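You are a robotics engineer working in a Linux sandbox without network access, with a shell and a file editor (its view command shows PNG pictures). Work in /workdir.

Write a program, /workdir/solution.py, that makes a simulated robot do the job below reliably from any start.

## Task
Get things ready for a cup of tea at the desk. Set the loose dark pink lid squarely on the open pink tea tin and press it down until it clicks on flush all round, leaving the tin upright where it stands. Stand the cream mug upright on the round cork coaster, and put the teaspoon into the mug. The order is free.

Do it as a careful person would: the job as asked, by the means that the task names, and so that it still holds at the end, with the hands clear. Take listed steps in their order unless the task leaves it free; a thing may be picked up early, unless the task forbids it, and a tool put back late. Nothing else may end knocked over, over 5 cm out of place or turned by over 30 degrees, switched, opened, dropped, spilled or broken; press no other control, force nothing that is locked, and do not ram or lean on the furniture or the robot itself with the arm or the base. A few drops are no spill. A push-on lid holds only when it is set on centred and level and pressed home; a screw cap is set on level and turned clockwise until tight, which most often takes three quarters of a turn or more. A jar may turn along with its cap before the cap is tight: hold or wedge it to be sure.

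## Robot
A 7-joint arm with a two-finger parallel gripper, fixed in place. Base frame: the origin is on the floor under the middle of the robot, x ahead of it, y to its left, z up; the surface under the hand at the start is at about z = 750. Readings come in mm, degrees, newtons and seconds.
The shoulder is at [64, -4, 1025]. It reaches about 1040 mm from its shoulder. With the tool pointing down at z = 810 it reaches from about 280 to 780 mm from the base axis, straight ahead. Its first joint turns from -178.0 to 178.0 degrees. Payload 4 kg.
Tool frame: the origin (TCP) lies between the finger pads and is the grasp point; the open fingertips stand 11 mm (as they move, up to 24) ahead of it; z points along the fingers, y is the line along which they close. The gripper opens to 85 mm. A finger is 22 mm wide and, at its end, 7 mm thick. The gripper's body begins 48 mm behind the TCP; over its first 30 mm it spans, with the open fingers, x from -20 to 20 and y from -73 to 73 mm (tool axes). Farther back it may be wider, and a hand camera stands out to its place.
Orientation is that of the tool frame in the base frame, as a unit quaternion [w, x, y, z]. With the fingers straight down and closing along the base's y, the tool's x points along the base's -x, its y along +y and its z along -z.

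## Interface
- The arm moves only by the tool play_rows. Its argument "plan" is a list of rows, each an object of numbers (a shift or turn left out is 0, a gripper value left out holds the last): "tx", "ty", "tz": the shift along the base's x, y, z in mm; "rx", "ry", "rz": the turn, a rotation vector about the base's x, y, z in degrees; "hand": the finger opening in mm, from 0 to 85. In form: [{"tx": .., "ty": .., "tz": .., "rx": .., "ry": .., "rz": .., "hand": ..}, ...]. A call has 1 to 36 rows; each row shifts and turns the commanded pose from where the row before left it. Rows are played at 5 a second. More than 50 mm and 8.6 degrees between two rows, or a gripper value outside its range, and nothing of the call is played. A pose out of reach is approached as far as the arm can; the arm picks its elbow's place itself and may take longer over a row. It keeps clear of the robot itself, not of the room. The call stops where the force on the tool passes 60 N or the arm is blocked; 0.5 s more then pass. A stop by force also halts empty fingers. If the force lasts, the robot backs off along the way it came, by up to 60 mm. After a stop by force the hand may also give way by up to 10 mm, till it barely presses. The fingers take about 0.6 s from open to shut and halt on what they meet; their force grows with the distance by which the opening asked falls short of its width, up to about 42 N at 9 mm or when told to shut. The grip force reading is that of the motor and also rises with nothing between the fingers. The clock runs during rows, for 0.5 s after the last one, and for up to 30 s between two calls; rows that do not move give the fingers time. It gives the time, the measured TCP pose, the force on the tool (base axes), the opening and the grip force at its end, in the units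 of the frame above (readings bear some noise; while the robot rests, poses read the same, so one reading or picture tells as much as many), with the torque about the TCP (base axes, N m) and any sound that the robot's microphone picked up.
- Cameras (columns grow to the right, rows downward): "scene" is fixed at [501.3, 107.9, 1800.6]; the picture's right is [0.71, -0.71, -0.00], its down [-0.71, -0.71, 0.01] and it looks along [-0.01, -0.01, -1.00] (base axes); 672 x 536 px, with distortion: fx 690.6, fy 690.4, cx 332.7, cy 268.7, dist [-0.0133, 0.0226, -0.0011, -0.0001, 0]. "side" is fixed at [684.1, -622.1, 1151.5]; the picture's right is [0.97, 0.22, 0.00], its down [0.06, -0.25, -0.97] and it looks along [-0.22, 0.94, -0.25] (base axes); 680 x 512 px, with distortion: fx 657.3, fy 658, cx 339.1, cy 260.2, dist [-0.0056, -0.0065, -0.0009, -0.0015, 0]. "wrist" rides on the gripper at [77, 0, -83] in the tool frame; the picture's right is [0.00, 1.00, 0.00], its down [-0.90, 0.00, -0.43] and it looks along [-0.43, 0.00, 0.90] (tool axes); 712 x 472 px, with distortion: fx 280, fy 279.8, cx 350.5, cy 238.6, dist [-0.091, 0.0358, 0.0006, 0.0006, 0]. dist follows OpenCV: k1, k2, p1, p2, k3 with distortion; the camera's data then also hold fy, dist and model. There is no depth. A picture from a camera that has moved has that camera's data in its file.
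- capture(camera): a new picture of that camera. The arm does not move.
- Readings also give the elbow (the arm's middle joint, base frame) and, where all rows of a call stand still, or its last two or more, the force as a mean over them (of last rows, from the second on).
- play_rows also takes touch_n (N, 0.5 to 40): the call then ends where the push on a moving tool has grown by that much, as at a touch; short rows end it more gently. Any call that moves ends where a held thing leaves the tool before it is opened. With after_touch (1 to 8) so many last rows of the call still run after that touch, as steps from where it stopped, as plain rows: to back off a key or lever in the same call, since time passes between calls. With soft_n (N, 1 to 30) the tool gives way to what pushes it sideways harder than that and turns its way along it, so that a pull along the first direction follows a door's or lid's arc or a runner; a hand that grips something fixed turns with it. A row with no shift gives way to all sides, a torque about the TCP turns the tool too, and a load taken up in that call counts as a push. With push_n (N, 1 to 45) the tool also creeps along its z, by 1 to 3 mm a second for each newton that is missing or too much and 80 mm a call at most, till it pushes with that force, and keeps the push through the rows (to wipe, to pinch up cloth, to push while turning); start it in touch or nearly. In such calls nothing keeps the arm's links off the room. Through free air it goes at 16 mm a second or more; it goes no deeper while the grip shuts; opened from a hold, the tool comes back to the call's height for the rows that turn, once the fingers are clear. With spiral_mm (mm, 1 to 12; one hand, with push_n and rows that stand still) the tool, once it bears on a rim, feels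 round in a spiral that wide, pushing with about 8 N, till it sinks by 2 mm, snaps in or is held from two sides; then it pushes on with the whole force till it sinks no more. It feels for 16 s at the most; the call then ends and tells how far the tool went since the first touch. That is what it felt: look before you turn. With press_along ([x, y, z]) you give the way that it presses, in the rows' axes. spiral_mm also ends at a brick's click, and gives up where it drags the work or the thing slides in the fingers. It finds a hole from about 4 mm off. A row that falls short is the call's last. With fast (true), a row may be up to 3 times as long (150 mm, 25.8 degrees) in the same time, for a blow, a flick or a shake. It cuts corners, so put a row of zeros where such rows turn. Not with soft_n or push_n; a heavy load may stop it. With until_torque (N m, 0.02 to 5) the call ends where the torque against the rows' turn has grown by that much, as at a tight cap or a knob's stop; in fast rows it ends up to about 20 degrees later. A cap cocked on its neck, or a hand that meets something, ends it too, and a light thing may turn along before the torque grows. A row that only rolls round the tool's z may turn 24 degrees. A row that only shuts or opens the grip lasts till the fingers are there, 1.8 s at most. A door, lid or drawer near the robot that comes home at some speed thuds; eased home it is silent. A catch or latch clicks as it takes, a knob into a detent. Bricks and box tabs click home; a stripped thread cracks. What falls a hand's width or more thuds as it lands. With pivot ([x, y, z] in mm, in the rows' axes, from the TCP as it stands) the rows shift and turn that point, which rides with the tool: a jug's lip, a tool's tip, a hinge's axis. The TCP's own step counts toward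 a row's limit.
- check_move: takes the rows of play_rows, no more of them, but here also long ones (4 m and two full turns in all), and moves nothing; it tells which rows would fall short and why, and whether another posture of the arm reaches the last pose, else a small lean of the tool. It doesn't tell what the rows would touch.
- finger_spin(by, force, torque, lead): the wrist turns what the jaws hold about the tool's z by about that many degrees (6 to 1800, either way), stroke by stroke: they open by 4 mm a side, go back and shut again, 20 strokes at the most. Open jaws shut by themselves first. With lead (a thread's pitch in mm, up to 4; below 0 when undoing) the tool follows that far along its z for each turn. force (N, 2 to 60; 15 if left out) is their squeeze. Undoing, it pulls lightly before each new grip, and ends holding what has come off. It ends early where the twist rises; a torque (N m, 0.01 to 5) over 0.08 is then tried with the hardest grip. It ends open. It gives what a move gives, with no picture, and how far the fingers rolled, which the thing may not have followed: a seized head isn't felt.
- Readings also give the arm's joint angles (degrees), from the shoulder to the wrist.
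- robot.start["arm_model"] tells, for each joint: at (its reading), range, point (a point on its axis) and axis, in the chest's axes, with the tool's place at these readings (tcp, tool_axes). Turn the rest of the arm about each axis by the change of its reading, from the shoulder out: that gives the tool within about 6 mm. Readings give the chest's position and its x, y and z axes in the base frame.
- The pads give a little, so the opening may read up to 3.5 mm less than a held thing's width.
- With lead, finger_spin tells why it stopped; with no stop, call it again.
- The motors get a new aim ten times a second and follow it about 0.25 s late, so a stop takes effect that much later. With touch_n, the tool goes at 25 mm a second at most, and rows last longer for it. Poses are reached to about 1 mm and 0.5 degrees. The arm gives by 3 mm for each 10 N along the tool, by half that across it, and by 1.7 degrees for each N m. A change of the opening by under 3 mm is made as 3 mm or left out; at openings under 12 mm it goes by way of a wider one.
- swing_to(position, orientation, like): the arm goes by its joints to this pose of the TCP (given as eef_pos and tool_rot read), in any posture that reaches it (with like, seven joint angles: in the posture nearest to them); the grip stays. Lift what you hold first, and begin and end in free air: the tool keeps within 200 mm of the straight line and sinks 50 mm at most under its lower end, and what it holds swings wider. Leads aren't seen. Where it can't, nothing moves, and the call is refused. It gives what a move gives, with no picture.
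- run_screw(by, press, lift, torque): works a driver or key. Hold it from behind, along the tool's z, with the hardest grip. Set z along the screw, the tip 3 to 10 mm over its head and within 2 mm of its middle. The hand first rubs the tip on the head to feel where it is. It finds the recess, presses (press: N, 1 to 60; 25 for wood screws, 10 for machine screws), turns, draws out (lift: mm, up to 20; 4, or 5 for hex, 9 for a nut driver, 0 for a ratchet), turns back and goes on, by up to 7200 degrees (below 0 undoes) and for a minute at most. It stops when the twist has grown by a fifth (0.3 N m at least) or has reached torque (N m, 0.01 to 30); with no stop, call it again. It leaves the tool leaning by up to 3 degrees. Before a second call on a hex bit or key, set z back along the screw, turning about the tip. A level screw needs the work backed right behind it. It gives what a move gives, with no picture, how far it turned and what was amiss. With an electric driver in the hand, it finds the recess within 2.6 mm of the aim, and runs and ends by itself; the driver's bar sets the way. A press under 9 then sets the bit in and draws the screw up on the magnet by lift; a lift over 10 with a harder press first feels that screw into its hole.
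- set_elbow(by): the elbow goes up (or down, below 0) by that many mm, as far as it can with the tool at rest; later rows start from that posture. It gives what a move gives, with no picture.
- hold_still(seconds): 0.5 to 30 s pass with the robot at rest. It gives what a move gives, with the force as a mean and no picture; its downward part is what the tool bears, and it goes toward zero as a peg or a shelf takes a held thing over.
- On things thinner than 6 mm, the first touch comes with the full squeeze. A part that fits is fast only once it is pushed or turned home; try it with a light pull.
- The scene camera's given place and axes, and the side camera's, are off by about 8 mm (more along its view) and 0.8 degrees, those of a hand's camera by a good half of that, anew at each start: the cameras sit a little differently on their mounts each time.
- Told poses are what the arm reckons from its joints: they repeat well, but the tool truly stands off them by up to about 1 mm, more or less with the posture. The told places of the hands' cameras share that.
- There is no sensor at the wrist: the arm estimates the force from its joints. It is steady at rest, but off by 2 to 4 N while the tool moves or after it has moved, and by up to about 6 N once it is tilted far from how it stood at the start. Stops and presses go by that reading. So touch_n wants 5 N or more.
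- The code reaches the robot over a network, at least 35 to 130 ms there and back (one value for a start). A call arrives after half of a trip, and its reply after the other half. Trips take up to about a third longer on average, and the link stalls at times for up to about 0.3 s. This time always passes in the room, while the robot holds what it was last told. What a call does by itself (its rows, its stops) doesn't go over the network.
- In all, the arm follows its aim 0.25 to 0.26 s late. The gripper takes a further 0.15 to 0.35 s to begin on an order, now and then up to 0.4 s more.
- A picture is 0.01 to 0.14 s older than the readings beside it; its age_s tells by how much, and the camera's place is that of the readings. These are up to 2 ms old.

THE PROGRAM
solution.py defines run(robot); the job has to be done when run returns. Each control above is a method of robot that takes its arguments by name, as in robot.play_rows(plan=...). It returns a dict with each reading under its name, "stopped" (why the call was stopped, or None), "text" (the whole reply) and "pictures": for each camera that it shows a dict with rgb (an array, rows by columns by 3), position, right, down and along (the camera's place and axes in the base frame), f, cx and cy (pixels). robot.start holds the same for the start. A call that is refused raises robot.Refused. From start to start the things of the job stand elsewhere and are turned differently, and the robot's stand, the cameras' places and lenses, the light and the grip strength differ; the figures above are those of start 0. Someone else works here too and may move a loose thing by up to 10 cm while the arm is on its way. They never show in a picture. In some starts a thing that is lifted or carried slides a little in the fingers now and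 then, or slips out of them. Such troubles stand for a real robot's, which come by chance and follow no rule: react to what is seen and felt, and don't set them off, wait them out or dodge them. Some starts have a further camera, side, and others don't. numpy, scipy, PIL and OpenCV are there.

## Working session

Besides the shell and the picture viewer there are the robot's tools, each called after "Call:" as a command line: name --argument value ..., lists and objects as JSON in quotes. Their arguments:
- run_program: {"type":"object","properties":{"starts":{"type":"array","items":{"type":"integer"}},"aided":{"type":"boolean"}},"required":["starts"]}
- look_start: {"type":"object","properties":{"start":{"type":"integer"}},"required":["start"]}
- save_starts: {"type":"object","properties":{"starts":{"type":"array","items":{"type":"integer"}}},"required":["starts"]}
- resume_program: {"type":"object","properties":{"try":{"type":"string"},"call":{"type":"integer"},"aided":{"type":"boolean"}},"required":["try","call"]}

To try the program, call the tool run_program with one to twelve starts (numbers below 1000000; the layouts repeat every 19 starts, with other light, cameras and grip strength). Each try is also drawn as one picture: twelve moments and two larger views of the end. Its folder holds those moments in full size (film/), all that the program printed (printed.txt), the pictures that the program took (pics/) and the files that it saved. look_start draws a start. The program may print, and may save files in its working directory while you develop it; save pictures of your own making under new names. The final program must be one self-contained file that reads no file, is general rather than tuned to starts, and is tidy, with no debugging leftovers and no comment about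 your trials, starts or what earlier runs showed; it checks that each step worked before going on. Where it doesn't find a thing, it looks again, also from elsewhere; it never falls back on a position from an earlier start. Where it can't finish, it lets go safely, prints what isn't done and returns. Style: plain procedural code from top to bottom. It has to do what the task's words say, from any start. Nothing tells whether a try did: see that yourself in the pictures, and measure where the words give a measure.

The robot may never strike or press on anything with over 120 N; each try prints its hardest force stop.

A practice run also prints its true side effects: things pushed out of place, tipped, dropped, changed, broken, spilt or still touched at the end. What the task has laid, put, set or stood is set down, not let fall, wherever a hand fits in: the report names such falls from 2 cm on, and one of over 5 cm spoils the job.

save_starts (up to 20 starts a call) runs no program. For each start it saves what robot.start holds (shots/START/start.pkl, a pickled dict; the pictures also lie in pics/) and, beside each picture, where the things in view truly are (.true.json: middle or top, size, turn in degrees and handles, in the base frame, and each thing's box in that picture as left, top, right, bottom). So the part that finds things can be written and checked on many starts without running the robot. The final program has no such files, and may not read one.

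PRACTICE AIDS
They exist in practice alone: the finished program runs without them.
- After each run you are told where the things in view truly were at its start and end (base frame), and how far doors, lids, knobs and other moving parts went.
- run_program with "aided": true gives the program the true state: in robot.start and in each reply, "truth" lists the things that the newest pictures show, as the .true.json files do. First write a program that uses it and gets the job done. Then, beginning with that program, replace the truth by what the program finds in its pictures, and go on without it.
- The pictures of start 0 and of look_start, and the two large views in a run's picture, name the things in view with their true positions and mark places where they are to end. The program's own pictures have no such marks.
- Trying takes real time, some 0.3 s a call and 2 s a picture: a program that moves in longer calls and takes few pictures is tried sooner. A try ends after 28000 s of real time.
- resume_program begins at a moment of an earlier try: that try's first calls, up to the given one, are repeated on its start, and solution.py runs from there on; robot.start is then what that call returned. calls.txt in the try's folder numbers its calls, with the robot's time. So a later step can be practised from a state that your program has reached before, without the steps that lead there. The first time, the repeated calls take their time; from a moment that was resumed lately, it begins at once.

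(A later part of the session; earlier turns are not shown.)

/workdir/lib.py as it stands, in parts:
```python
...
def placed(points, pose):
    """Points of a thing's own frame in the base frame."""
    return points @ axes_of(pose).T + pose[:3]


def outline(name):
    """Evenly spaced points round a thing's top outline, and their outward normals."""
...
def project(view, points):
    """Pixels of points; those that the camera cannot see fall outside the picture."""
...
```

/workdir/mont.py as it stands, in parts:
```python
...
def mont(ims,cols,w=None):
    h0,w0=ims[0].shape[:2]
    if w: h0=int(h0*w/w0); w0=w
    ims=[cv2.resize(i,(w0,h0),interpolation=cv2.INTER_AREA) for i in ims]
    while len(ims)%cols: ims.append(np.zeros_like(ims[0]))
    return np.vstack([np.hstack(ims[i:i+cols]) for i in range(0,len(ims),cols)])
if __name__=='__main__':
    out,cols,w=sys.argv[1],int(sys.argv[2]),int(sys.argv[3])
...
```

```bash
cd /workdir && ls runs runs/007_start3 && cut -c1-230 runs/007_start3/log.txt
```

```text
runs:
002_start0
006_start1
006_start10
006_start14
006_start16
006_start17
006_start18
006_start34
006_start4
006_start6
006_start7
006_start8
006_start9
007_start3

runs/007_start3:
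calls.txt
film
film.png
log.txt
pics
printed.txt
solution.py
views.pkl
#1 swin 0  [440.0, -177.7, 1055.2] F [-0.2, 1.3, 0.1] w 85.3 J [-24  16   2  87  -1  78   1]
#3 play 13  [680.8, 0.2, 954.5] F [-0.8, 1.7, -0.4] w 85.3 J [-2 31 -4 88  4 36 -3]
#4 play 1  [680.6, 0.0, 954.7] F [-0.8, 1.7, -0.5] w 85.3 J [-2 31 -4 88  4 36 -3]
    look pic 5
#6 play 7  [665.6, 128.9, 954.9] F [-0.2, 2.9, -0.6] w 85.3 J [ 7 31 -8 88  8 36 -6]
#7 play 1  [665.6, 128.9, 954.9] F [-0.3, 2.9, -0.5] w 85.3 J [ 7 31 -8 88  8 36 -6]
    look pic 8
#9 play 7  [626.3, 252.0, 954.5] F [-1.3, 2.8, -0.2] w 85.3 J [ 17  31 -11  88  10  36  -8]
#10 play 1  [626.2, 252.0, 954.5] F [-1.1, 2.8, -0.2] w 85.3 J [ 17  31 -11  88  10  36  -8]
    look pic 11
    solve_mount None
#12 play 7  [561.8, 364.7, 954.8] F [-0.4, 3.4, -0.7] w 85.3 J [ 27  32 -13  88  12  37 -10]
#13 play 1  [562.2, 364.3, 954.9] F [-0.5, 3.4, -0.7] w 85.3 J [ 27  32 -13  88  12  37  -9]
    look pic 14
    solve_mount None
#15 play 7  [474.1, 460.6, 955.3] F [0.4, 1.5, -0.2] w 85.3 J [ 38  32 -16  88  14  37 -11]
#16 play 1  [474.1, 460.4, 955.0] F [0.4, 1.5, -0.3] w 85.3 J [ 38  32 -16  88  14  37 -11]
    look pic 17
    solve_mount [  5.9  -2.2 -12.4  -1.2   0.1  -0.2]
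    search mug 0.96 [694.3  68.9   0. ] 0.54 [386.3 302.9   0. ]
#18 play 17  [651.2, 64.0, 923.7] F [-0.3, 2.8, -0.4] w 85.3 J [ 3 32 -6 90  6 37 -4]
#19 play 1  [651.0, 64.5, 923.4] F [-0.2, 2.8, -0.4] w 85.3 J [ 3 32 -5 90  6 37 -4]
    look pic 20
    search mug 0.91 [697.8  61.9   0. ] 0.20 [507.3  21.4   0. ]
    fit mug [696.8  64.  750.6   0.    0.    0. ] d [-1.1  2.   0.6  0.   0.   0. ] 0.98
    handle_bearing 297.0
    search tin 0.92 [382.3 298.9  25. ] 0.65 [910.3 120.9  40. ]
#21 play 15  [324.8, 246.4, 921.5] F [0.2, 2.2, 0.5] w 85.3 J [ 28  18 -18 112   7  52  -8]
#22 play 1  [325.2, 246.4, 921.5] F [0.1, 2.1, 0.5] w 85.3 J [ 28  18 -18 112   7  52  -8]
    look pic 23
    search tin 0.95 [381.3 290.4  25. ] 0.27 [372.3 363.9  20. ]
    fit tin [381.  291.6 750.   24.5   0.    0. ] d [-0.3  1.2  0.  -0.5  0.   0. ] 0.99
    search lid 0.78 [382.3 456.9  40. ] 0.03 [870.3 380.9  40. ]
#24 play 8  [351.9, 414.2, 922.2] F [-0.8, 1.3, -0.8] w 85.3 J [ 41  26 -20 102  14  39 -12]
#25 play 1  [351.9, 414.0, 922.5] F [-0.8, 1.3, -0.7] w 85.3 J [ 41  26 -20 102  14  39 -12]
    look pic 26
    search lid 0.90 [379.8 451.4  45. ] 0.00 [228.3 337.4  45. ]
    fit lid [379.6 451.2 750.   45.    0.    0. ] d [-0.2 -0.2  0.  -0.   0.   0. ] 1.00
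#27 play 6  [379.8, 450.9, 813.2] F [-1.6, 1.4, 0.2] w 85.3 J [ 46  48 -16  81  14  54 -20]
#28 play 1  [379.9, 450.6, 813.5] F [-1.8, 1.4, 0.3] w 85.3 J [ 46  48 -16  81  14  54 -20]
    look pic 29
    fit lid [381.4 452.5 750.   44.7   0.    0. ] d [ 1.7  1.3  0.  -0.2  0.   0. ] 0.91
#30 play 3  [380.8, 452.6, 793.2] F [-1.0, 1.1, 0.5] w 85.3 J [ 47  50 -15  81  15  51 -21]
#31 play 2  [381.8, 452.8, 792.6] F [-1.2, 0.1, -0.1] w 85.3 J [ 46  50 -15  81  14  51 -20]
#32 play 2  [380.9, 452.1, 793.4] F [-0.7, 0.6, 0.8] w 85.3 J [ 46  49 -15  82  15  50 -21]
#33 play 4 {'touch_n': 9} [382.0, 452.4, 773.8] F [-0.8, 1.4, 1.5] w 85.3 J [ 46  51 -14  82  15  49 -21]
#34 play 3 {'touch_n': 7} [381.2, 452.9, 767.7] F [0.0, 0.2, 1.3] w 85.3 J [ 47  52 -14  82  15  48 -21]
#35 play 2  [381.2, 452.8, 767.9] F [0.0, 0.2, 1.3] w 81.5 J [ 46  52 -14  82  15  48 -21]
#36 play 4  [381.0, 453.0, 808.8] F [-0.7, 1.1, -0.3] w 81.5 J [ 46  48 -15  80  14  54 -20]
#37 play 1  [381.0, 452.9, 808.7] F [-0.6, 1.3, -0.4] w 81.5 J [ 46  48 -15  80  14  54 -20]
    look pic 38
    fit lid [380.9 452.8 791.1  44.9   2.2  -0.1] d [-0.2  0.3  0.3  0.3  1.8  0. ] 1.00
#39 play 12  [313.3, 260.2, 906.3] F [-1.2, 1.5, 0.2] w 81.5 J [ 36  18 -13 115   6  46 -28]
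#40 play 3  [312.4, 261.1, 908.3] F [-1.8, 0.8, 0.0] w 81.5 J [ 36  17 -13 115   6  47 -28]
#41 play 1  [312.4, 261.0, 908.1] F [-1.8, 0.6, 0.0] w 81.5 J [ 36  17 -13 115   6  47 -28]
    look pic 42
    search tin 0.96 [381.5 290.6  25. ] 0.22 [426.5 160.1  45. ]
    fit tin [380.8 291.7 750.4  24.6   0.    0. ] d [-0.7  1.1  0.4 -0.4  0.   0. ] 0.97
    fit lid [310.6 257.9 885.5  24.2   7.4  -0.1] d [-2.2 -3.2 -5.1 -0.2  7.2  0. ] 0.69
#43 play 5  [380.8, 293.6, 904.6] F [-0.8, 2.2, 0.0] w 81.5 J [ 37  22 -10 110  11  40 -29]
#44 play 1  [380.5, 293.6, 904.8] F [-0.8, 2.3, -0.3] w 81.5 J [ 37  22 -10 110  11  40 -29]
    look pic 45
    fit lid [383.6 295.  887.3  24.9  -6.4  -0. ] d [ 2.   3.2  5.3  0.3 -6.1  0. ] 0.77
#46 play 3  [379.0, 291.3, 885.3] F [-1.1, 0.7, 0.3] w 81.5 J [ 34  26 -12 106   8  46 -26]
#47 play 2  [379.7, 290.5, 884.2] F [-2.0, 1.2, 0.6] w 81.5 J [ 34  26 -12 106   8  46 -26]
#48 play 2  [379.4, 292.2, 885.5] F [-1.4, 1.1, 0.9] w 81.5 J [ 35  26 -11 106   9  46 -27]
#49 play 2 {'touch_n': 8} [378.9, 291.3, 882.9] F [-1.6, 1.0, 0.5] w 81.5 J [ 35  27 -11 106   9  45 -27]
[380.3 291.8 865.2  24.6  -0.1  -0.4]
#50 play 2 {'touch_n': 8} [379.4, 291.9, 881.4] F [-1.6, 0.7, 0.1] w 81.5 J [ 35  27 -11 106   9  45 -27]
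[380.8 292.4 863.7  24.7  -0.1  -0.4]
#51 play 2 {'touch_n': 8} [379.7, 292.0, 879.3] F [-1.6, 0.8, 1.2] w 81.5 J [ 35  27 -11 106   9  45 -27]
[381.1 292.5 861.6  24.7  -0.1  -0.4]
#52 play 2 {'touch_n': 8} [379.1, 291.4, 876.9] F [-1.7, 1.8, 1.1] w 81.5 J [ 35  27 -11 106   9  44 -27]
[380.5 291.9 859.2  24.7  -0.1  -0.4]
#53 play 2 {'touch_n': 8} [379.3, 291.5, 874.5] F [-0.5, 1.2, 1.1] w 81.5 J [ 35  27 -11 106   9  44 -27]
[380.7 292.  856.8  24.7  -0.1  -0.4]
#54 play 2 {'touch_n': 8} [379.3, 291.5, 873.7] F [-0.8, 0.5, 1.0] w 81.5 J [ 35  28 -11 107   9  44 -27]
[380.7 292.  856.   24.7  -0.1  -0.4]
#55 play 2 {'touch_n': 8} [379.7, 291.8, 871.2] F [0.4, 1.0, 1.0] w 81.5 J [ 35  28 -11 107   9  43 -27]
[381.1 292.3 853.5  24.7  -0.1  -0.4]
#56 play 2 {'touch_n': 8} [379.2, 291.1, 869.1] F [0.0, 1.2, 0.6] w 81.5 J [ 35  28 -11 107   9  43 -27]
[380.6 291.6 851.4  24.7  -0.1  -0.4]
#57 play 2 {'touch_n': 8} [379.4, 291.4, 868.7] F [-1.1, 0.3, 4.5] w 81.5 J [ 35  28 -11 107   9  43 -27]
[380.7 291.9 850.9  24.7  -0.   -0.3]
#58 play 2 {'touch_n': 8} [379.6, 291.9, 867.7] F [-1.0, 0.2, 6.8] w 81.5 J [ 35  28 -11 107   9  43 -27]
[380.9 292.4 849.9  24.7   0.1  -0.2]
#59 play 2 {'touch_n': 8} [379.9, 291.9, 867.3] F [-1.6, -0.6, 8.7] w 81.5 J [ 35  28 -11 107   9  43 -27]
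[381.2 292.4 849.5  24.7   0.1  -0.1]
#60 play 2 {'touch_n': 8} [380.0, 292.0, 867.0] F [-2.6, -1.5, 13.4] w 81.5 J [ 35  28 -11 107   9  43 -27]
[381.3 292.6 849.2  24.6  -0.1  -0.1]
#61 play 8 {'push_n': 30} [381.3, 292.4, 857.4] F [-3.6, -3.6, 24.7] w 81.5 J [ 36  29 -10 108  10  40 -28] heard: snap
[382.8 293.  839.7  24.7  -0.8  -0.3]
#62 play 1  [381.4, 292.5, 857.1] F [-3.4, -3.3, 24.5] w 81.5 J [ 36  29 -10 108  10  40 -28]
    look pic 63
#64 play 2  [381.7, 292.8, 856.4] F [-0.6, 1.1, 0.5] w 85.3 J [ 36  29 -10 108  10  40 -28]
#65 play 5  [380.7, 292.1, 910.1] F [-1.3, 0.8, -0.5] w 85.3 J [ 34  24 -12 104   8  50 -25]
#66 play 1  [380.7, 291.6, 909.6] F [-1.5, 1.1, -0.5] w 85.3 J [ 34  24 -12 104   8  50 -25]
    look pic 67
#68 play 2  [380.7, 291.6, 909.5] F [-1.6, 0.9, -0.6] w 0.0 J [ 34  24 -12 104   8  50 -25]
#69 play 1  [380.9, 292.1, 896.8] F [0.2, 0.5, 0.0] w 0.0 J [ 34  26 -12 104   8  48 -26]
#70 play 12 {'touch_n': 6} [380.9, 291.8, 890.5] F [-1.1, 1.4, 2.2] w 0.0 J [ 34  26 -12 105   8  47 -26] stopped in row 8: the force on the tool changed by as much as was asked; the commanded pose now lies on the row's line, as f
#71 play 8 {'push_n': 45} [381.1, 292.2, 889.7] F [-7.8, -6.5, 44.1] w 0.0 J [ 34  26 -12 105   8  47 -26]
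#72 play 2  [381.5, 293.3, 890.6] F [-0.8, 1.2, -0.1] w 84.7 J [ 35  26 -11 105   8  47 -26]
#73 play 5  [381.7, 292.4, 933.5] F [-1.0, 1.7, -0.7] w 84.7 J [ 34  22 -12 101   7  54 -24]
#74 play 5  [323.9, 239.4, 920.7] F [-0.2, 0.9, -0.5] w 84.7 J [ 28  17 -17 114   6  51  -6]
#75 play 1  [324.0, 239.7, 920.5] F [-0.1, 0.6, -0.3] w 84.7 J [ 28  17 -17 113   6  51  -6]
    look pic 76
    search lid 0.84 [381.3 290.7  25. ] 0.00 [453.3 131.7  45. ]
    fit lid [381.4 290.4 847.9  23.9   0.    0. ] d [ 0.1 -0.3  1.9 -1.1  0.   0. ] 1.00
    search coaster 0.79 [602.3 276.9   0. ] 0.27 [ -73.7 -217.1    0. ]
#77 play 10  [563.5, 257.3, 924.9] F [-1.0, 1.5, -1.5] w 84.7 J [ 20  29 -10  96   9  35  -8]
#78 play 1  [563.0, 257.6, 925.2] F [-1.0, 1.6, -1.4] w 84.7 J [ 20  29 -10  96   9  35  -8]
    look pic 79
    search coaster 0.85 [602.8 266.9   0. ] 0.11 [448.3  92.9   0. ]
    fit coaster [602.5 267.3 749.3   0.    0.    0. ] d [-0.3  0.3 -0.7  0.   0.   0. ] 1.00
#80 play 10  [652.8, 59.8, 923.9] F [-0.8, 2.1, -0.1] w 84.7 J [ 3 32 -5 90  4 38 -3]
#81 play 1  [652.9, 59.5, 923.9] F [-0.8, 1.9, 0.0] w 84.7 J [ 3 32 -5 90  4 38 -3]
    look pic 82
    search mug 0.89 [697.3  63.    0. ] 0.19 [506.8  18.    0. ]
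    fit mug [696.6  64.1 750.8   0.    0.    0. ] d [-0.6  1.1  0.8  0.   0.   0. ] 1.00
    handle_bearing 297.0
#83 play 7  [696.8, 64.0, 892.9] F [-0.7, 1.6, -0.2] w 84.7 J [ 18  42  12  79   4  44 -37]
#84 play 1  [696.7, 63.9, 892.8] F [-0.8, 1.5, -0.1] w 84.7 J [ 18  42  12  79   4  44 -37]
    look pic 85
    fit mug [688.4  65.9 750.8 297.    0.    0. ] d [-8.3  1.8  0.   0.   0.   0. ] 0.24
!!! SETBACK the mug is no longer where it was
#86 play 2  [696.7, 63.9, 892.9] F [-0.9, 1.6, 0.0] w 84.7 J [ 18  42  12  79   4  44 -37]
#87 play 5  [695.9, 63.8, 958.1] F [-1.8, 2.0, -0.4] w 84.7 J [ 17  38  12  73   4  53 -36]
#88 play 10  [563.4, 248.4, 924.9] F [-0.2, 2.1, -0.9] w 84.7 J [21 28 -8 97  7 35 -6]
#89 play 1  [563.7, 248.2, 924.0] F [-0.8, 2.4, -0.8] w 84.7 J [21 28 -8 97  7 35 -6]
    look pic 90
    search coaster 0.86 [603.  267.8   0. ] 0.11 [781.5 297.8   0. ]
    fit coaster [602.3 267.7 749.6   0.    0.    0. ] d [-0.8 -0.1 -0.4  0.   0.   0. ] 1.00
#91 play 9  [653.4, 59.4, 924.8] F [-1.8, 2.8, -0.5] w 84.7 J [ 4 32 -3 90  3 38 -2]
#92 play 1  [653.3, 59.9, 924.9] F [-1.7, 2.6, -0.4] w 84.7 J [ 4 32 -3 90  3 38 -2]
    look pic 93
    search mug 0.97 [721.1   6.1   0. ] 0.20 [506.6  18.1   0. ]
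    fit mug [721.6   5.5 749.3   0.    0.    0. ] d [ 0.5 -0.6 -0.7  0.   0.   0. ] 0.91
    handle_bearing 297.0
#94 play 4  [677.6, 4.0, 924.1] F [0.1, 2.8, -0.2] w 84.7 J [-1 35 -2 86  1 40 -1]
#95 play 1  [677.4, 4.4, 924.4] F [0.1, 2.9, -0.3] w 84.7 J [-1 34 -2 86  1 40 -1]
    look pic 96
    search mug 0.90 [722.1   4.5   0. ] 0.16 [690.6  64.5   0. ]
    fit mug [721.6   5.9 750.7   0.    0.    0. ] d [-0.5  1.4  1.4  0.   0.   0. ] 1.00
    handle_bearing 297.0
#97 play 6  [722.5, 6.7, 892.8] F [-1.8, 1.9, 0.0] w 84.7 J [ 11  44  12  74   1  45 -29]
#98 play 1  [722.3, 6.5, 892.4] F [-1.9, 1.9, 0.1] w 84.7 J [ 11  44  12  74   1  45 -29]
    look pic 99
    fit mug [722.2   6.6 750.7 297.    0.    0. ] d [0.6 0.7 0.  0.  0.  0. ] 0.96
#100 play 3  [722.1, 6.3, 872.7] F [-0.7, 1.4, 0.8] w 84.7 J [ 11  45  12  76   1  42 -29]
#101 play 8 {'touch_n': 9} [721.9, 6.3, 833.2] F [-1.4, 2.5, 1.1] w 84.7 J [ 11  48  12  78   1  36 -30]
#102 play 3 {'touch_n': 7} [722.1, 6.9, 828.3] F [-1.3, 1.8, 0.5] w 84.7 J [ 12  49  12  78   1  37 -30]
#103 play 2  [721.9, 6.7, 828.5] F [-1.2, 1.3, 0.5] w 79.2 J [ 12  49  12  78   1  37 -30]
#104 play 4  [722.6, 7.0, 867.5] F [-1.0, 1.8, -3.4] w 79.2 J [ 11  46  12  76   1  42 -29]
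#105 play 1  [722.5, 6.7, 867.4] F [-0.8, 1.8, -2.8] w 79.2 J [ 11  46  12  76   1  42 -29]
    look pic 106
    fit mug [719.5  -0.8 793.7 -62.4  -2.4  -3.8] d [-3.  -7.4  4.   0.  -2.6 -3.6] 0.69
#107 play 14  [539.7, 296.2, 866.1] F [-0.3, 0.4, -3.8] w 79.2 J [ 55  40  22  90   5  43 -66]
#108 play 1  [540.0, 295.8, 865.8] F [-0.2, 0.4, -3.7] w 79.2 J [ 55  40  22  90   5  43 -66]
    look pic 109
    search coaster 0.45 [605.8 268.2   0. ] 0.19 [440.8 106.2   0. ]
    fit coaster [604.2 268.9 749.3   0.    0.    0. ] d [-1.6  0.7 -0.7  0.   0.   0. ] 0.72
    search coaster 0.79 [602.3 276.9   0. ] 0.27 [ -73.7 -217.1    0. ]
#110 play 3  [540.2, 304.6, 867.0] F [-0.4, 0.8, -2.4] w 79.2 J [ 55  41  22  88   5  44 -67]
#111 play 1  [540.3, 304.6, 867.2] F [-0.3, 0.8, -2.5] w 79.2 J [ 55  41  22  88   5  44 -67]
    look pic 112
    search coaster 0.54 [605.8 268.4   0. ] 0.15 [433.3 112.4   0. ]
    fit coaster [604.  268.9 749.1   0.    0.    0. ] d [-1.8  0.5 -0.9  0.   0.   0. ] 0.74
    fit mug [530.7 310.7 789.  -62.4   7.1  -3.9] d [-6.8 13.5 -4.4  0.   9.5 -0.2] 0.90
#113 play 5  [604.9, 268.6, 869.0] F [-1.3, 2.2, -3.1] w 79.2 J [ 54  44  27  85  10  41 -67]
#114 play 1  [604.7, 268.7, 869.0] F [-1.4, 2.4, -3.1] w 79.2 J [ 54  44  27  85  10  41 -67]
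    look pic 115
    fit mug [604.1 268.7 790.3 -62.7  -0.1  -0. ] d [ 0.1  0.1  0.3  0.  -0.2  0.2] 0.89
#116 play 6 {'touch_n': 8} [604.8, 268.7, 839.4] F [-1.6, 2.1, -2.1] w 79.2 J [ 54  47  27  87   9  37 -69]
#117 play 11 {'touch_n': 6} [604.7, 268.9, 837.8] F [-2.5, 1.2, -0.9] w 79.2 J [ 54  47  26  87   9  37 -68] stopped in row 6: the force on the tool changed by as much as was asked; the commanded pose now lies on the row's line, a
#118 play 2  [604.4, 269.4, 838.0] F [-0.4, 1.2, 0.7] w 85.3 J [ 54  47  27  87  10  37 -68]
#119 play 5  [604.7, 268.7, 903.1] F [-1.3, 2.2, -1.2] w 85.3 J [ 54  42  27  84  10  45 -66]
#120 play 10  [564.4, 249.8, 924.2] F [0.2, 1.6, -0.4] w 85.3 J [23 28 -5 97  5 35 -4]
#121 play 1  [564.3, 249.8, 924.2] F [0.1, 1.7, -0.5] w 85.3 J [23 28 -5 97  4 35 -4]
    look pic 122
    search mug 0.96 [622.5 252.9   0. ] 0.23 [709.5 303.9   0. ]
    fit mug [621.6 254.6 755.8   0.    0.    0. ] d [-0.9  1.7 -0.2  0.   0.   0. ] 0.82
    handle_bearing 301.0
#123 play 3  [581.4, 236.2, 924.0] F [-1.8, 2.8, 0.2] w 85.3 J [21 30 -5 94  4 36 -3]
#124 play 1  [581.2, 236.3, 924.1] F [-1.7, 2.8, 0.2] w 85.3 J [21 30 -5 94  4 36 -3]
    look pic 125
    search mug 0.91 [622.1 253.6   0. ] 0.18 [716.6 300.1   0. ]
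    fit mug [621.2 255.2 756.6   0.    0.    0. ] d [-0.9  1.6  0.8  0.   0.   0. ] 0.99
    handle_bearing 301.0
    search spoon 0.75 [292.3 562.9  96. ] 0.63 [240.3 128.9 140. ]
#126 play 16  [276.1, 522.9, 923.6] F [0.2, 1.9, -1.3] w 85.3 J [ 58  30 -14  96  14  36 -12]
#127 play 1  [276.0, 522.8, 923.1] F [0.0, 1.8, -1.1] w 85.3 J [ 58  30 -14  96  14  36 -12]
    look pic 128
    search spoon 0.77 [285.3 552.9  96. ] 0.31 [304.8 405.9 108. ]
    fit spoon [286.2 553.9 750.   96.7   0.    0. ] d [0.9 1.  0.  0.7 0.  0. ] 0.86
#129 play 7  [292.0, 507.6, 820.2] F [-1.5, 1.3, 0.1] w 85.3 J [ 51  47 -23  84  19  49  18]
#130 play 1  [292.0, 507.7, 820.7] F [-1.6, 1.3, 0.1] w 85.3 J [ 51  47 -23  84  19  49  18]
    look pic 131
    fit spoon [288.2 553.8 750.   96.5   0.    0. ] d [ 2.  -0.1  0.  -0.2  0.   0. ] 0.84
#132 play 2  [292.0, 507.7, 820.7] F [-1.6, 1.3, 0.1] w 24.1 J [ 51  47 -23  84  19  49  18]
#133 play 3  [293.3, 507.9, 799.7] F [-0.4, 0.4, 0.3] w 24.1 J [ 51  48 -22  85  20  46  18]
#134 play 2  [293.4, 507.6, 800.9] F [-0.5, 1.3, 0.4] w 24.1 J [ 51  48 -22  86  20  45  17]
#135 play 2  [292.6, 508.4, 799.9] F [-1.3, 1.1, 0.5] w 24.1 J [ 51  48 -22  85  20  46  17]
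#136 play 4 {'touch_n': 9} [293.9, 508.1, 781.3] F [-0.4, 1.0, 1.2] w 24.1 J [ 51  50 -22  86  20  44  17]
#137 play 4 {'touch_n': 7} [293.8, 507.4, 775.9] F [-1.6, 0.8, 1.2] w 24.1 J [ 51  50 -21  86  20  43  17]
#138 play 2  [294.1, 508.7, 777.1] F [-0.4, 2.6, 3.3] w 0.0 J [ 51  50 -22  86  20  43  17]
!!! SETBACK the fingers missed the spoon
#139 play 2  [293.5, 508.2, 777.1] F [-1.4, 1.9, 2.6] w 20.0 J [ 51  50 -21  86  21  42  17]
#140 play 5  [293.7, 508.1, 840.6] F [-0.7, 0.5, -0.2] w 20.0 J [ 50  45 -24  84  18  51  19]
#141 play 2  [293.8, 508.1, 840.4] F [-1.2, -0.1, 0.3] w 85.3 J [ 50  45 -24  84  18  51  19]
#142 play 7  [265.8, 504.5, 924.4] F [-0.9, 1.4, -0.2] w 85.3 J [ 57  30 -16  94  13  43 -11]
#143 play 1  [266.0, 504.5, 923.9] F [-1.0, 1.5, -0.3] w 85.3 J [ 57  30 -16  94  13  43 -11]
    look pic 144
    search spoon 0.80 [300.2 557.4 100. ] 0.33 [214.7 363.9 256. ]
    fit spoon [301.1 556.7 750.  102.3   0.    0. ] d [ 0.9 -0.7  0.   2.3  0.   0. ] 0.72
#145 play 3  [283.5, 516.7, 924.3] F [-0.6, 1.2, -0.7] w 85.3 J [ 56  29 -15  96  14  36 -11]
#146 play 1  [283.3, 516.7, 924.1] F [-0.7, 1.2, -0.7] w 85.3 J [ 56  29 -15  96  14  36 -11]
    look pic 147
    search spoon 0.77 [298.6 566.2 104. ] 0.33 [307.6 398.2 104. ]
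    fit spoon [299.9 560.  750.  103.3   0.    0. ] d [ 1.3 -6.2  0.  -0.7  0.   0. ] 0.72
#148 play 8  [310.4, 517.4, 820.7] F [-0.7, 2.0, 1.3] w 85.3 J [ 45  48 -28  85  20  45  27]
#149 play 1  [310.3, 517.3, 821.0] F [-0.7, 2.0, 1.2] w 85.3 J [ 45  48 -28  85  20  45  27]
    look pic 150
    fit spoon [302.3 558.8 750.  102.7   0.    0. ] d [ 2.4 -1.3  0.  -0.7  0.   0. ] 0.77
#151 play 2  [310.3, 517.4, 821.0] F [-0.8, 2.0, 1.4] w 23.5 J [ 45  48 -28  85  20  45  27]
#152 play 3  [311.8, 515.4, 800.0] F [-0.2, -0.4, 1.2] w 23.5 J [ 45  49 -27  86  21  42  26]
#153 play 2  [312.6, 515.9, 801.5] F [-0.9, -0.2, -0.4] w 23.5 J [ 44  49 -27  86  20  42  26]
#154 play 2  [312.0, 515.0, 800.6] F [0.2, 0.7, 0.0] w 23.5 J [ 45  49 -27  86  21  42  26]
#155 play 4 {'touch_n': 9} [311.9, 515.8, 781.8] F [-0.5, 0.8, 1.3] w 23.5 J [ 45  51 -26  87  21  40  26]
#156 play 4 {'touch_n': 7} [312.0, 515.3, 775.9] F [-0.9, 1.5, 1.8] w 23.5 J [ 46  52 -26  86  21  40  26]
#157 play 2  [312.2, 515.6, 776.9] F [-1.7, 2.6, 3.5] w 2.9 J [ 46  52 -26  86  21  40  26]
#158 play 4  [311.9, 514.9, 814.9] F [-0.4, 0.1, -0.3] w 2.9 J [ 44  48 -28  86  20  43  27]
#159 play 1  [311.7, 515.1, 814.4] F [-0.2, 0.5, -0.1] w 2.9 J [ 44  48 -28  86  20  43  27]
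    look pic 160
    fit spoon [296.7 567.2 733.5  96.7 -16.3  -0. ] d [ -4.9   8.6 -54.5  -6.2 -15.6   0. ] 0.35
!!! SETBACK the spoon does not sit well between the fingers
#161 play 3  [312.2, 516.2, 817.2] F [0.1, 1.7, 0.0] w 2.9 J [ 45  48 -27  85  20  45  26]
#162 play 8 {'touch_n': 8} [312.2, 515.3, 781.9] F [-0.8, 0.6, 0.8] w 2.9 J [ 46  51 -26  87  21  40  25]
#163 play 8 {'touch_n': 6} [312.1, 514.8, 777.0] F [-0.6, 1.6, 1.6] w 2.9 J [ 46  52 -26  86  21  40  25] stopped in row 8: the force on the tool changed by as much as was asked; the commanded pose now lies on the row's line, as f
#164 play 2  [312.1, 514.8, 777.0] F [-0.6, 1.8, 1.1] w 22.9 J [ 46  52 -26  86  21  40  25]
#165 play 5  [312.6, 514.9, 841.7] F [-0.4, 0.7, -0.4] w 22.9 J [ 44  46 -28  84  19  48  27]
#166 play 2  [312.5, 515.2, 841.6] F [-1.3, -0.1, -0.1] w 85.3 J [ 44  46 -28  84  19  48  27]
cpu 19.795580746
```

```bash
cd /workdir && cat mont.py dev.py && cat > sv.py <<'EOF'
# sv.py RUN out cols width n1 n2 ... : show wrist views with the outlines of things/load
import sys,pickle,numpy as np,cv2
from lib import *
from mont import mont
def draw(v,things=True):
    im=np.ascontiguousarray(v['rgb']).copy(); im=cv2.resize(im,None,fx=2,fy=2,interpolation=cv2.INTER_CUBIC)
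    T=dict(v['things']) if things else {}
    if v['load']: T[v['load']]=v['held']
    for n,p in T.items():
        for u in project(v,placed(outline(n)[0][::2],p)):
            cv2.circle(im,(int(round(u[0]*2+.5)),int(round(u[1]*2+.5))),1,(0,255,0) if n==v['load'] else (0,120,255),-1)
    cv2.putText(im,str(v['n']),(10,40),0,1.4,(255,255,0),3)
    return im
if __name__=='__main__':
    V={v['n']:v for v in pickle.load(open(sys.argv[1]+'/views.pkl','rb'))}
    ims=[draw(V[int(n)]) for n in sys.argv[5:]]
    from PIL import Image
    m=mont(ims,int(sys.argv[3]),int(sys.argv[4]))
    (m if hasattr(m,'save') else Image.fromarray(m)).save(sys.argv[2])
EOF
python3 sv.py runs/007_start3 v/a.png 2 900 99 106 112 115 122 160; cat runs/007_start3/printed.txt
```

```text
import cv2,numpy as np,sys
def mont(ims,cols,w=None):
    h0,w0=ims[0].shape[:2]
    if w: h0=int(h0*w/w0); w0=w
    ims=[cv2.resize(i,(w0,h0),interpolation=cv2.INTER_AREA) for i in ims]
    while len(ims)%cols: ims.append(np.zeros_like(ims[0]))
    return np.vstack([np.hstack(ims[i:i+cols]) for i in range(0,len(ims),cols)])
if __name__=='__main__':
    out,cols,w=sys.argv[1],int(sys.argv[2]),int(sys.argv[3])
    ims=[]
    for f in sys.argv[4:]:
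        i=cv2.imread(f); cv2.putText(i,f[-30:],(5,20),0,0.6,(0,255,255),2); ims.append(i)
    cv2.imwrite(out,mont(ims,cols,w))
import numpy as np, cv2, pickle, json
from scipy.spatial.transform import Rotation as Rot
from scipy.optimize import least_squares
from mont import mont
np.set_printoptions(precision=2,suppress=True,linewidth=160)
def cam_of(p,m=np.zeros(6)):
    A=np.array([p['right'],p['down'],p['along']],float).T
    u,_,vt=np.linalg.svd(A);A=u@vt
    return dict(p,o=np.array(p['position'])+A@m[:3],A=A@Rot.from_rotvec(m[3:],degrees=True).as_matrix())
def project(c,P):
    q=(np.asarray(P,float)-c['o'])@c['A'];z=np.maximum(q[...,2],1);x=q[...,0]/z;y=q[...,1]/z
    k1,k2,p1,p2,k3=c['dist'];r=x*x+y*y;g=1+r*(k1+r*(k2+r*k3))
    return np.stack([c['cx']+c['f']*(x*g+2*p1*x*y+p2*(r+2*x*x)),c['cy']+c['fy']*(y*g+p1*(r+2*y*y)+2*p2*x*y)],-1)
def rays(c,uv):
    K=np.array([[c['f'],0,c['cx']],[0,c['fy'],c['cy']],[0,0,1]])
    n=cv2.undistortPointsIter(np.array(uv,float).reshape(-1,1,2),K,np.array(c['dist']),None,None,(3,50,1e-9)).reshape(-1,2)
    return np.c_[n,np.ones(len(n))]@c['A'].T
def onplane(c,uv,z):
    d=rays(c,uv);return c['o']+d*((z-c['o'][2])/d[:,2:3])
def rect(c,ctr,z,half,res,yaw=0):
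    g=np.arange(-half,half+res/2,res);X,Y=np.meshgrid(g,-g);a=np.radians(yaw)
    P=np.stack([ctr[0]+X*np.cos(a)-Y*np.sin(a),ctr[1]+X*np.sin(a)+Y*np.cos(a),X*0+z],-1)
    uv=project(c,P).astype(np.float32)
    return cv2.remap(c['rgb'],uv[...,0],uv[...,1],cv2.INTER_CUBIC),P
def tri(cs,uvs):
    A=np.zeros((3,3));b=np.zeros(3)
    for c,uv in zip(cs,uvs):
        d=rays(c,[uv])[0];d/=np.linalg.norm(d);M=np.eye(3)-np.outer(d,d);A+=M;b+=M@c['o']
    return np.linalg.solve(A,b)
the mug is no longer where it was
the fingers missed the spoon
the spoon does not sit well between the fingers
```

View /workdir/v/a.png

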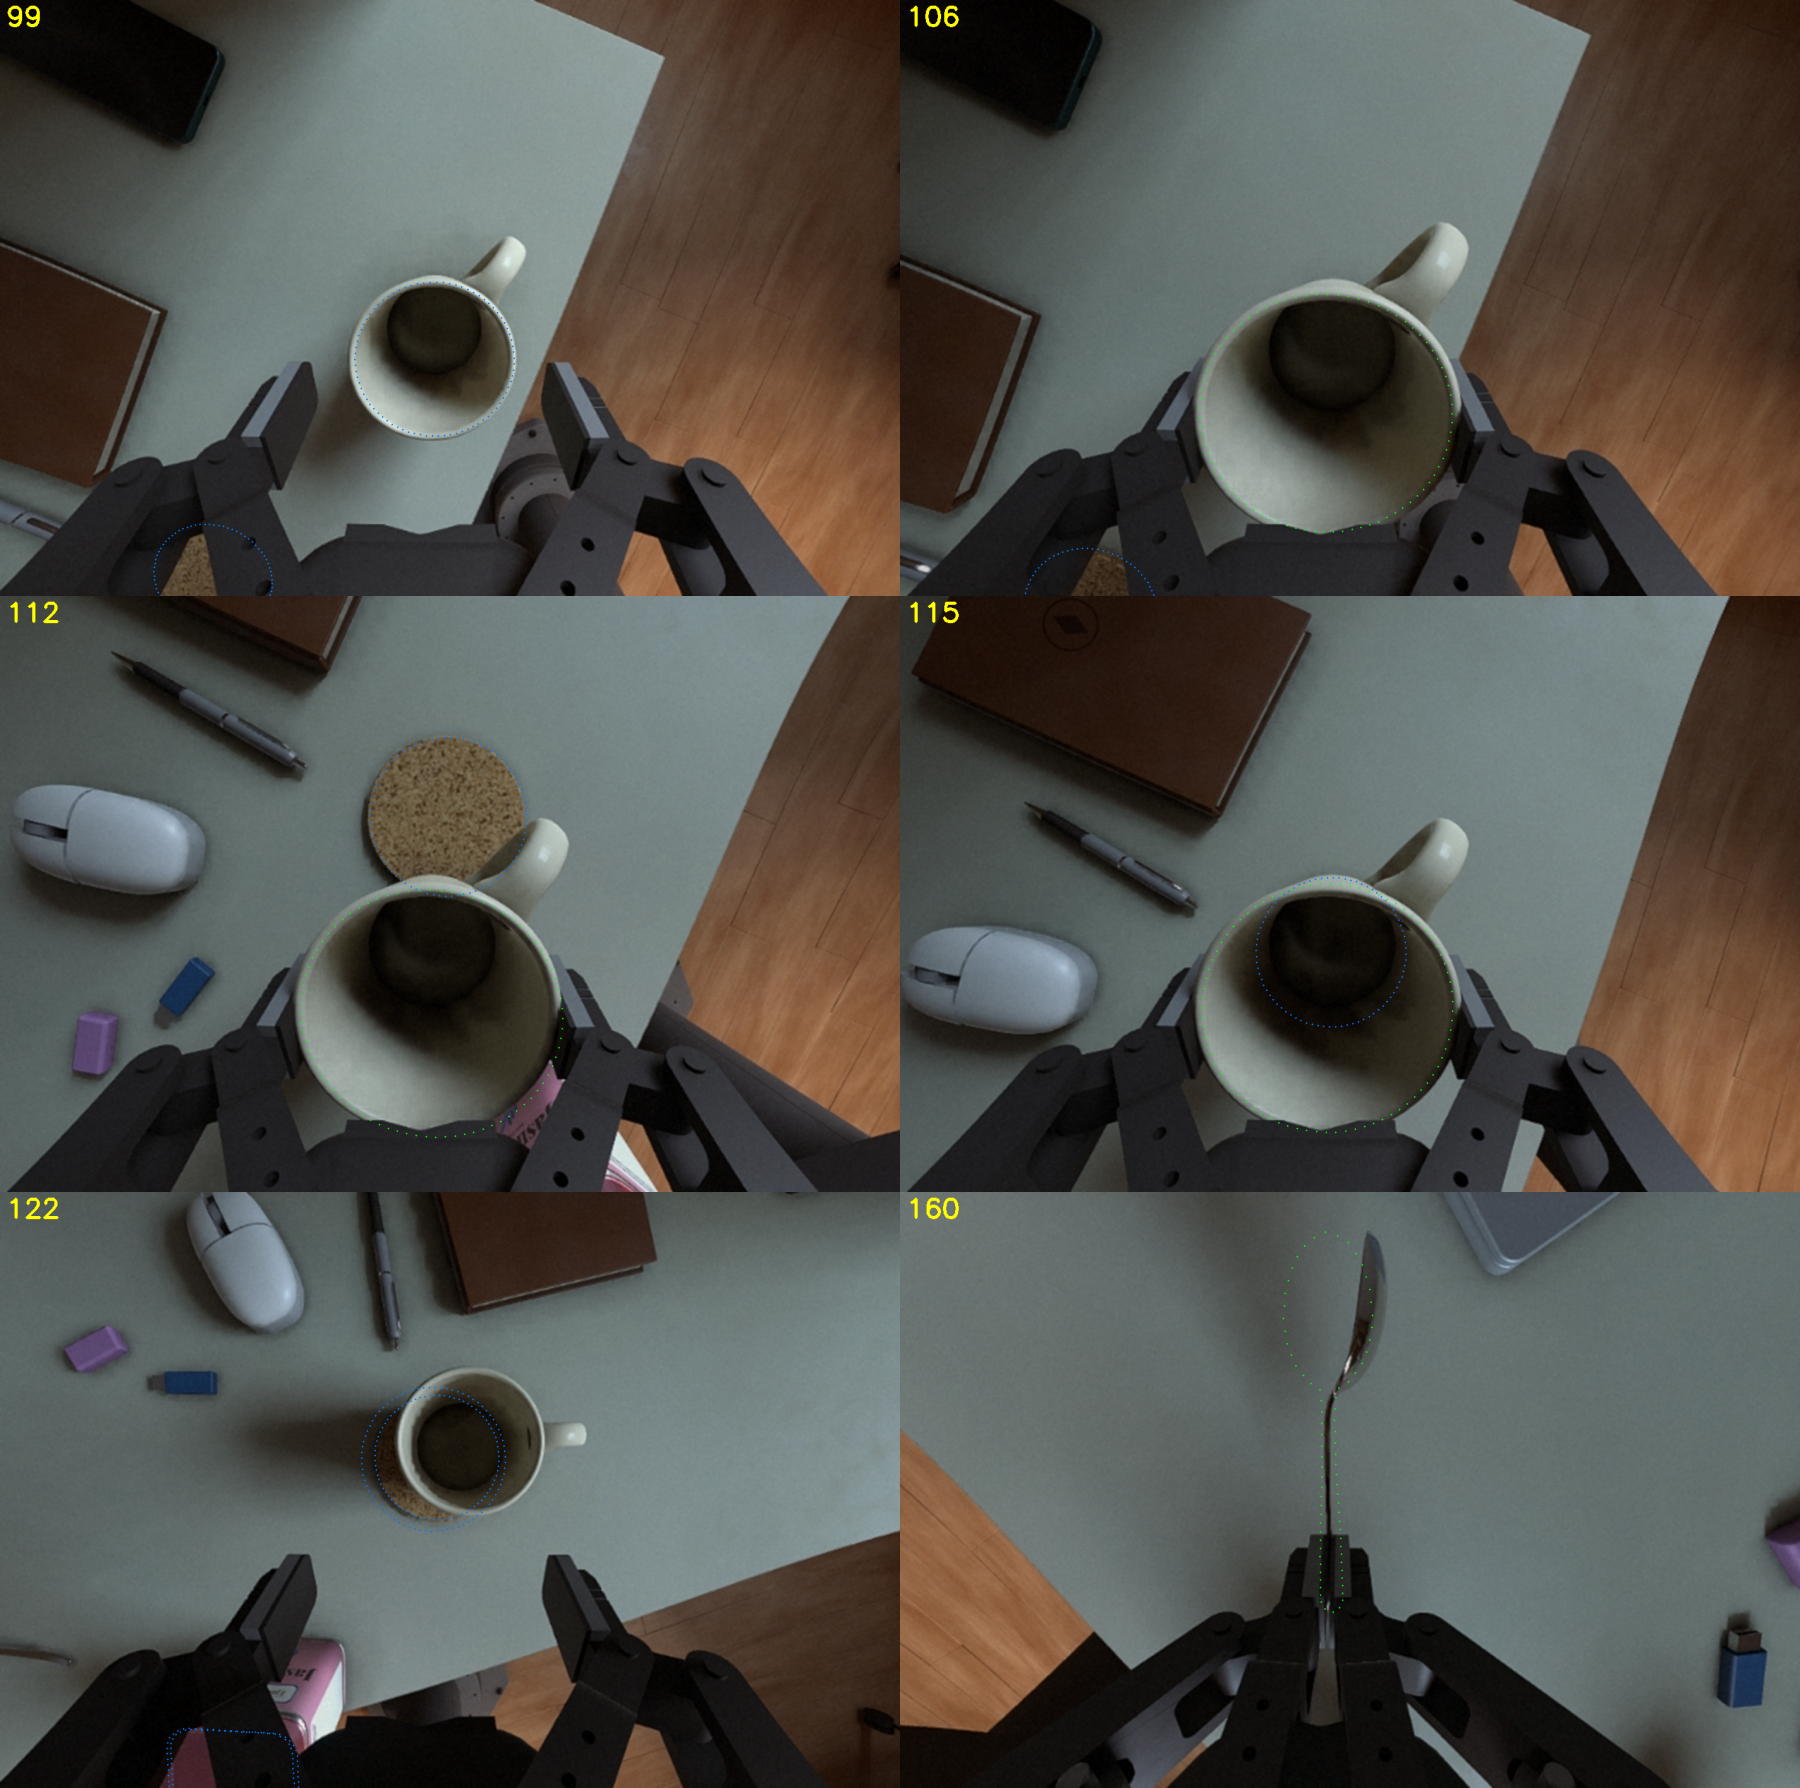

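```bash
cd /workdir && python3 sv.py runs/007_start3 v/a.png 2 900 29 38 42 45 67 131
```

```text
(no output)
```

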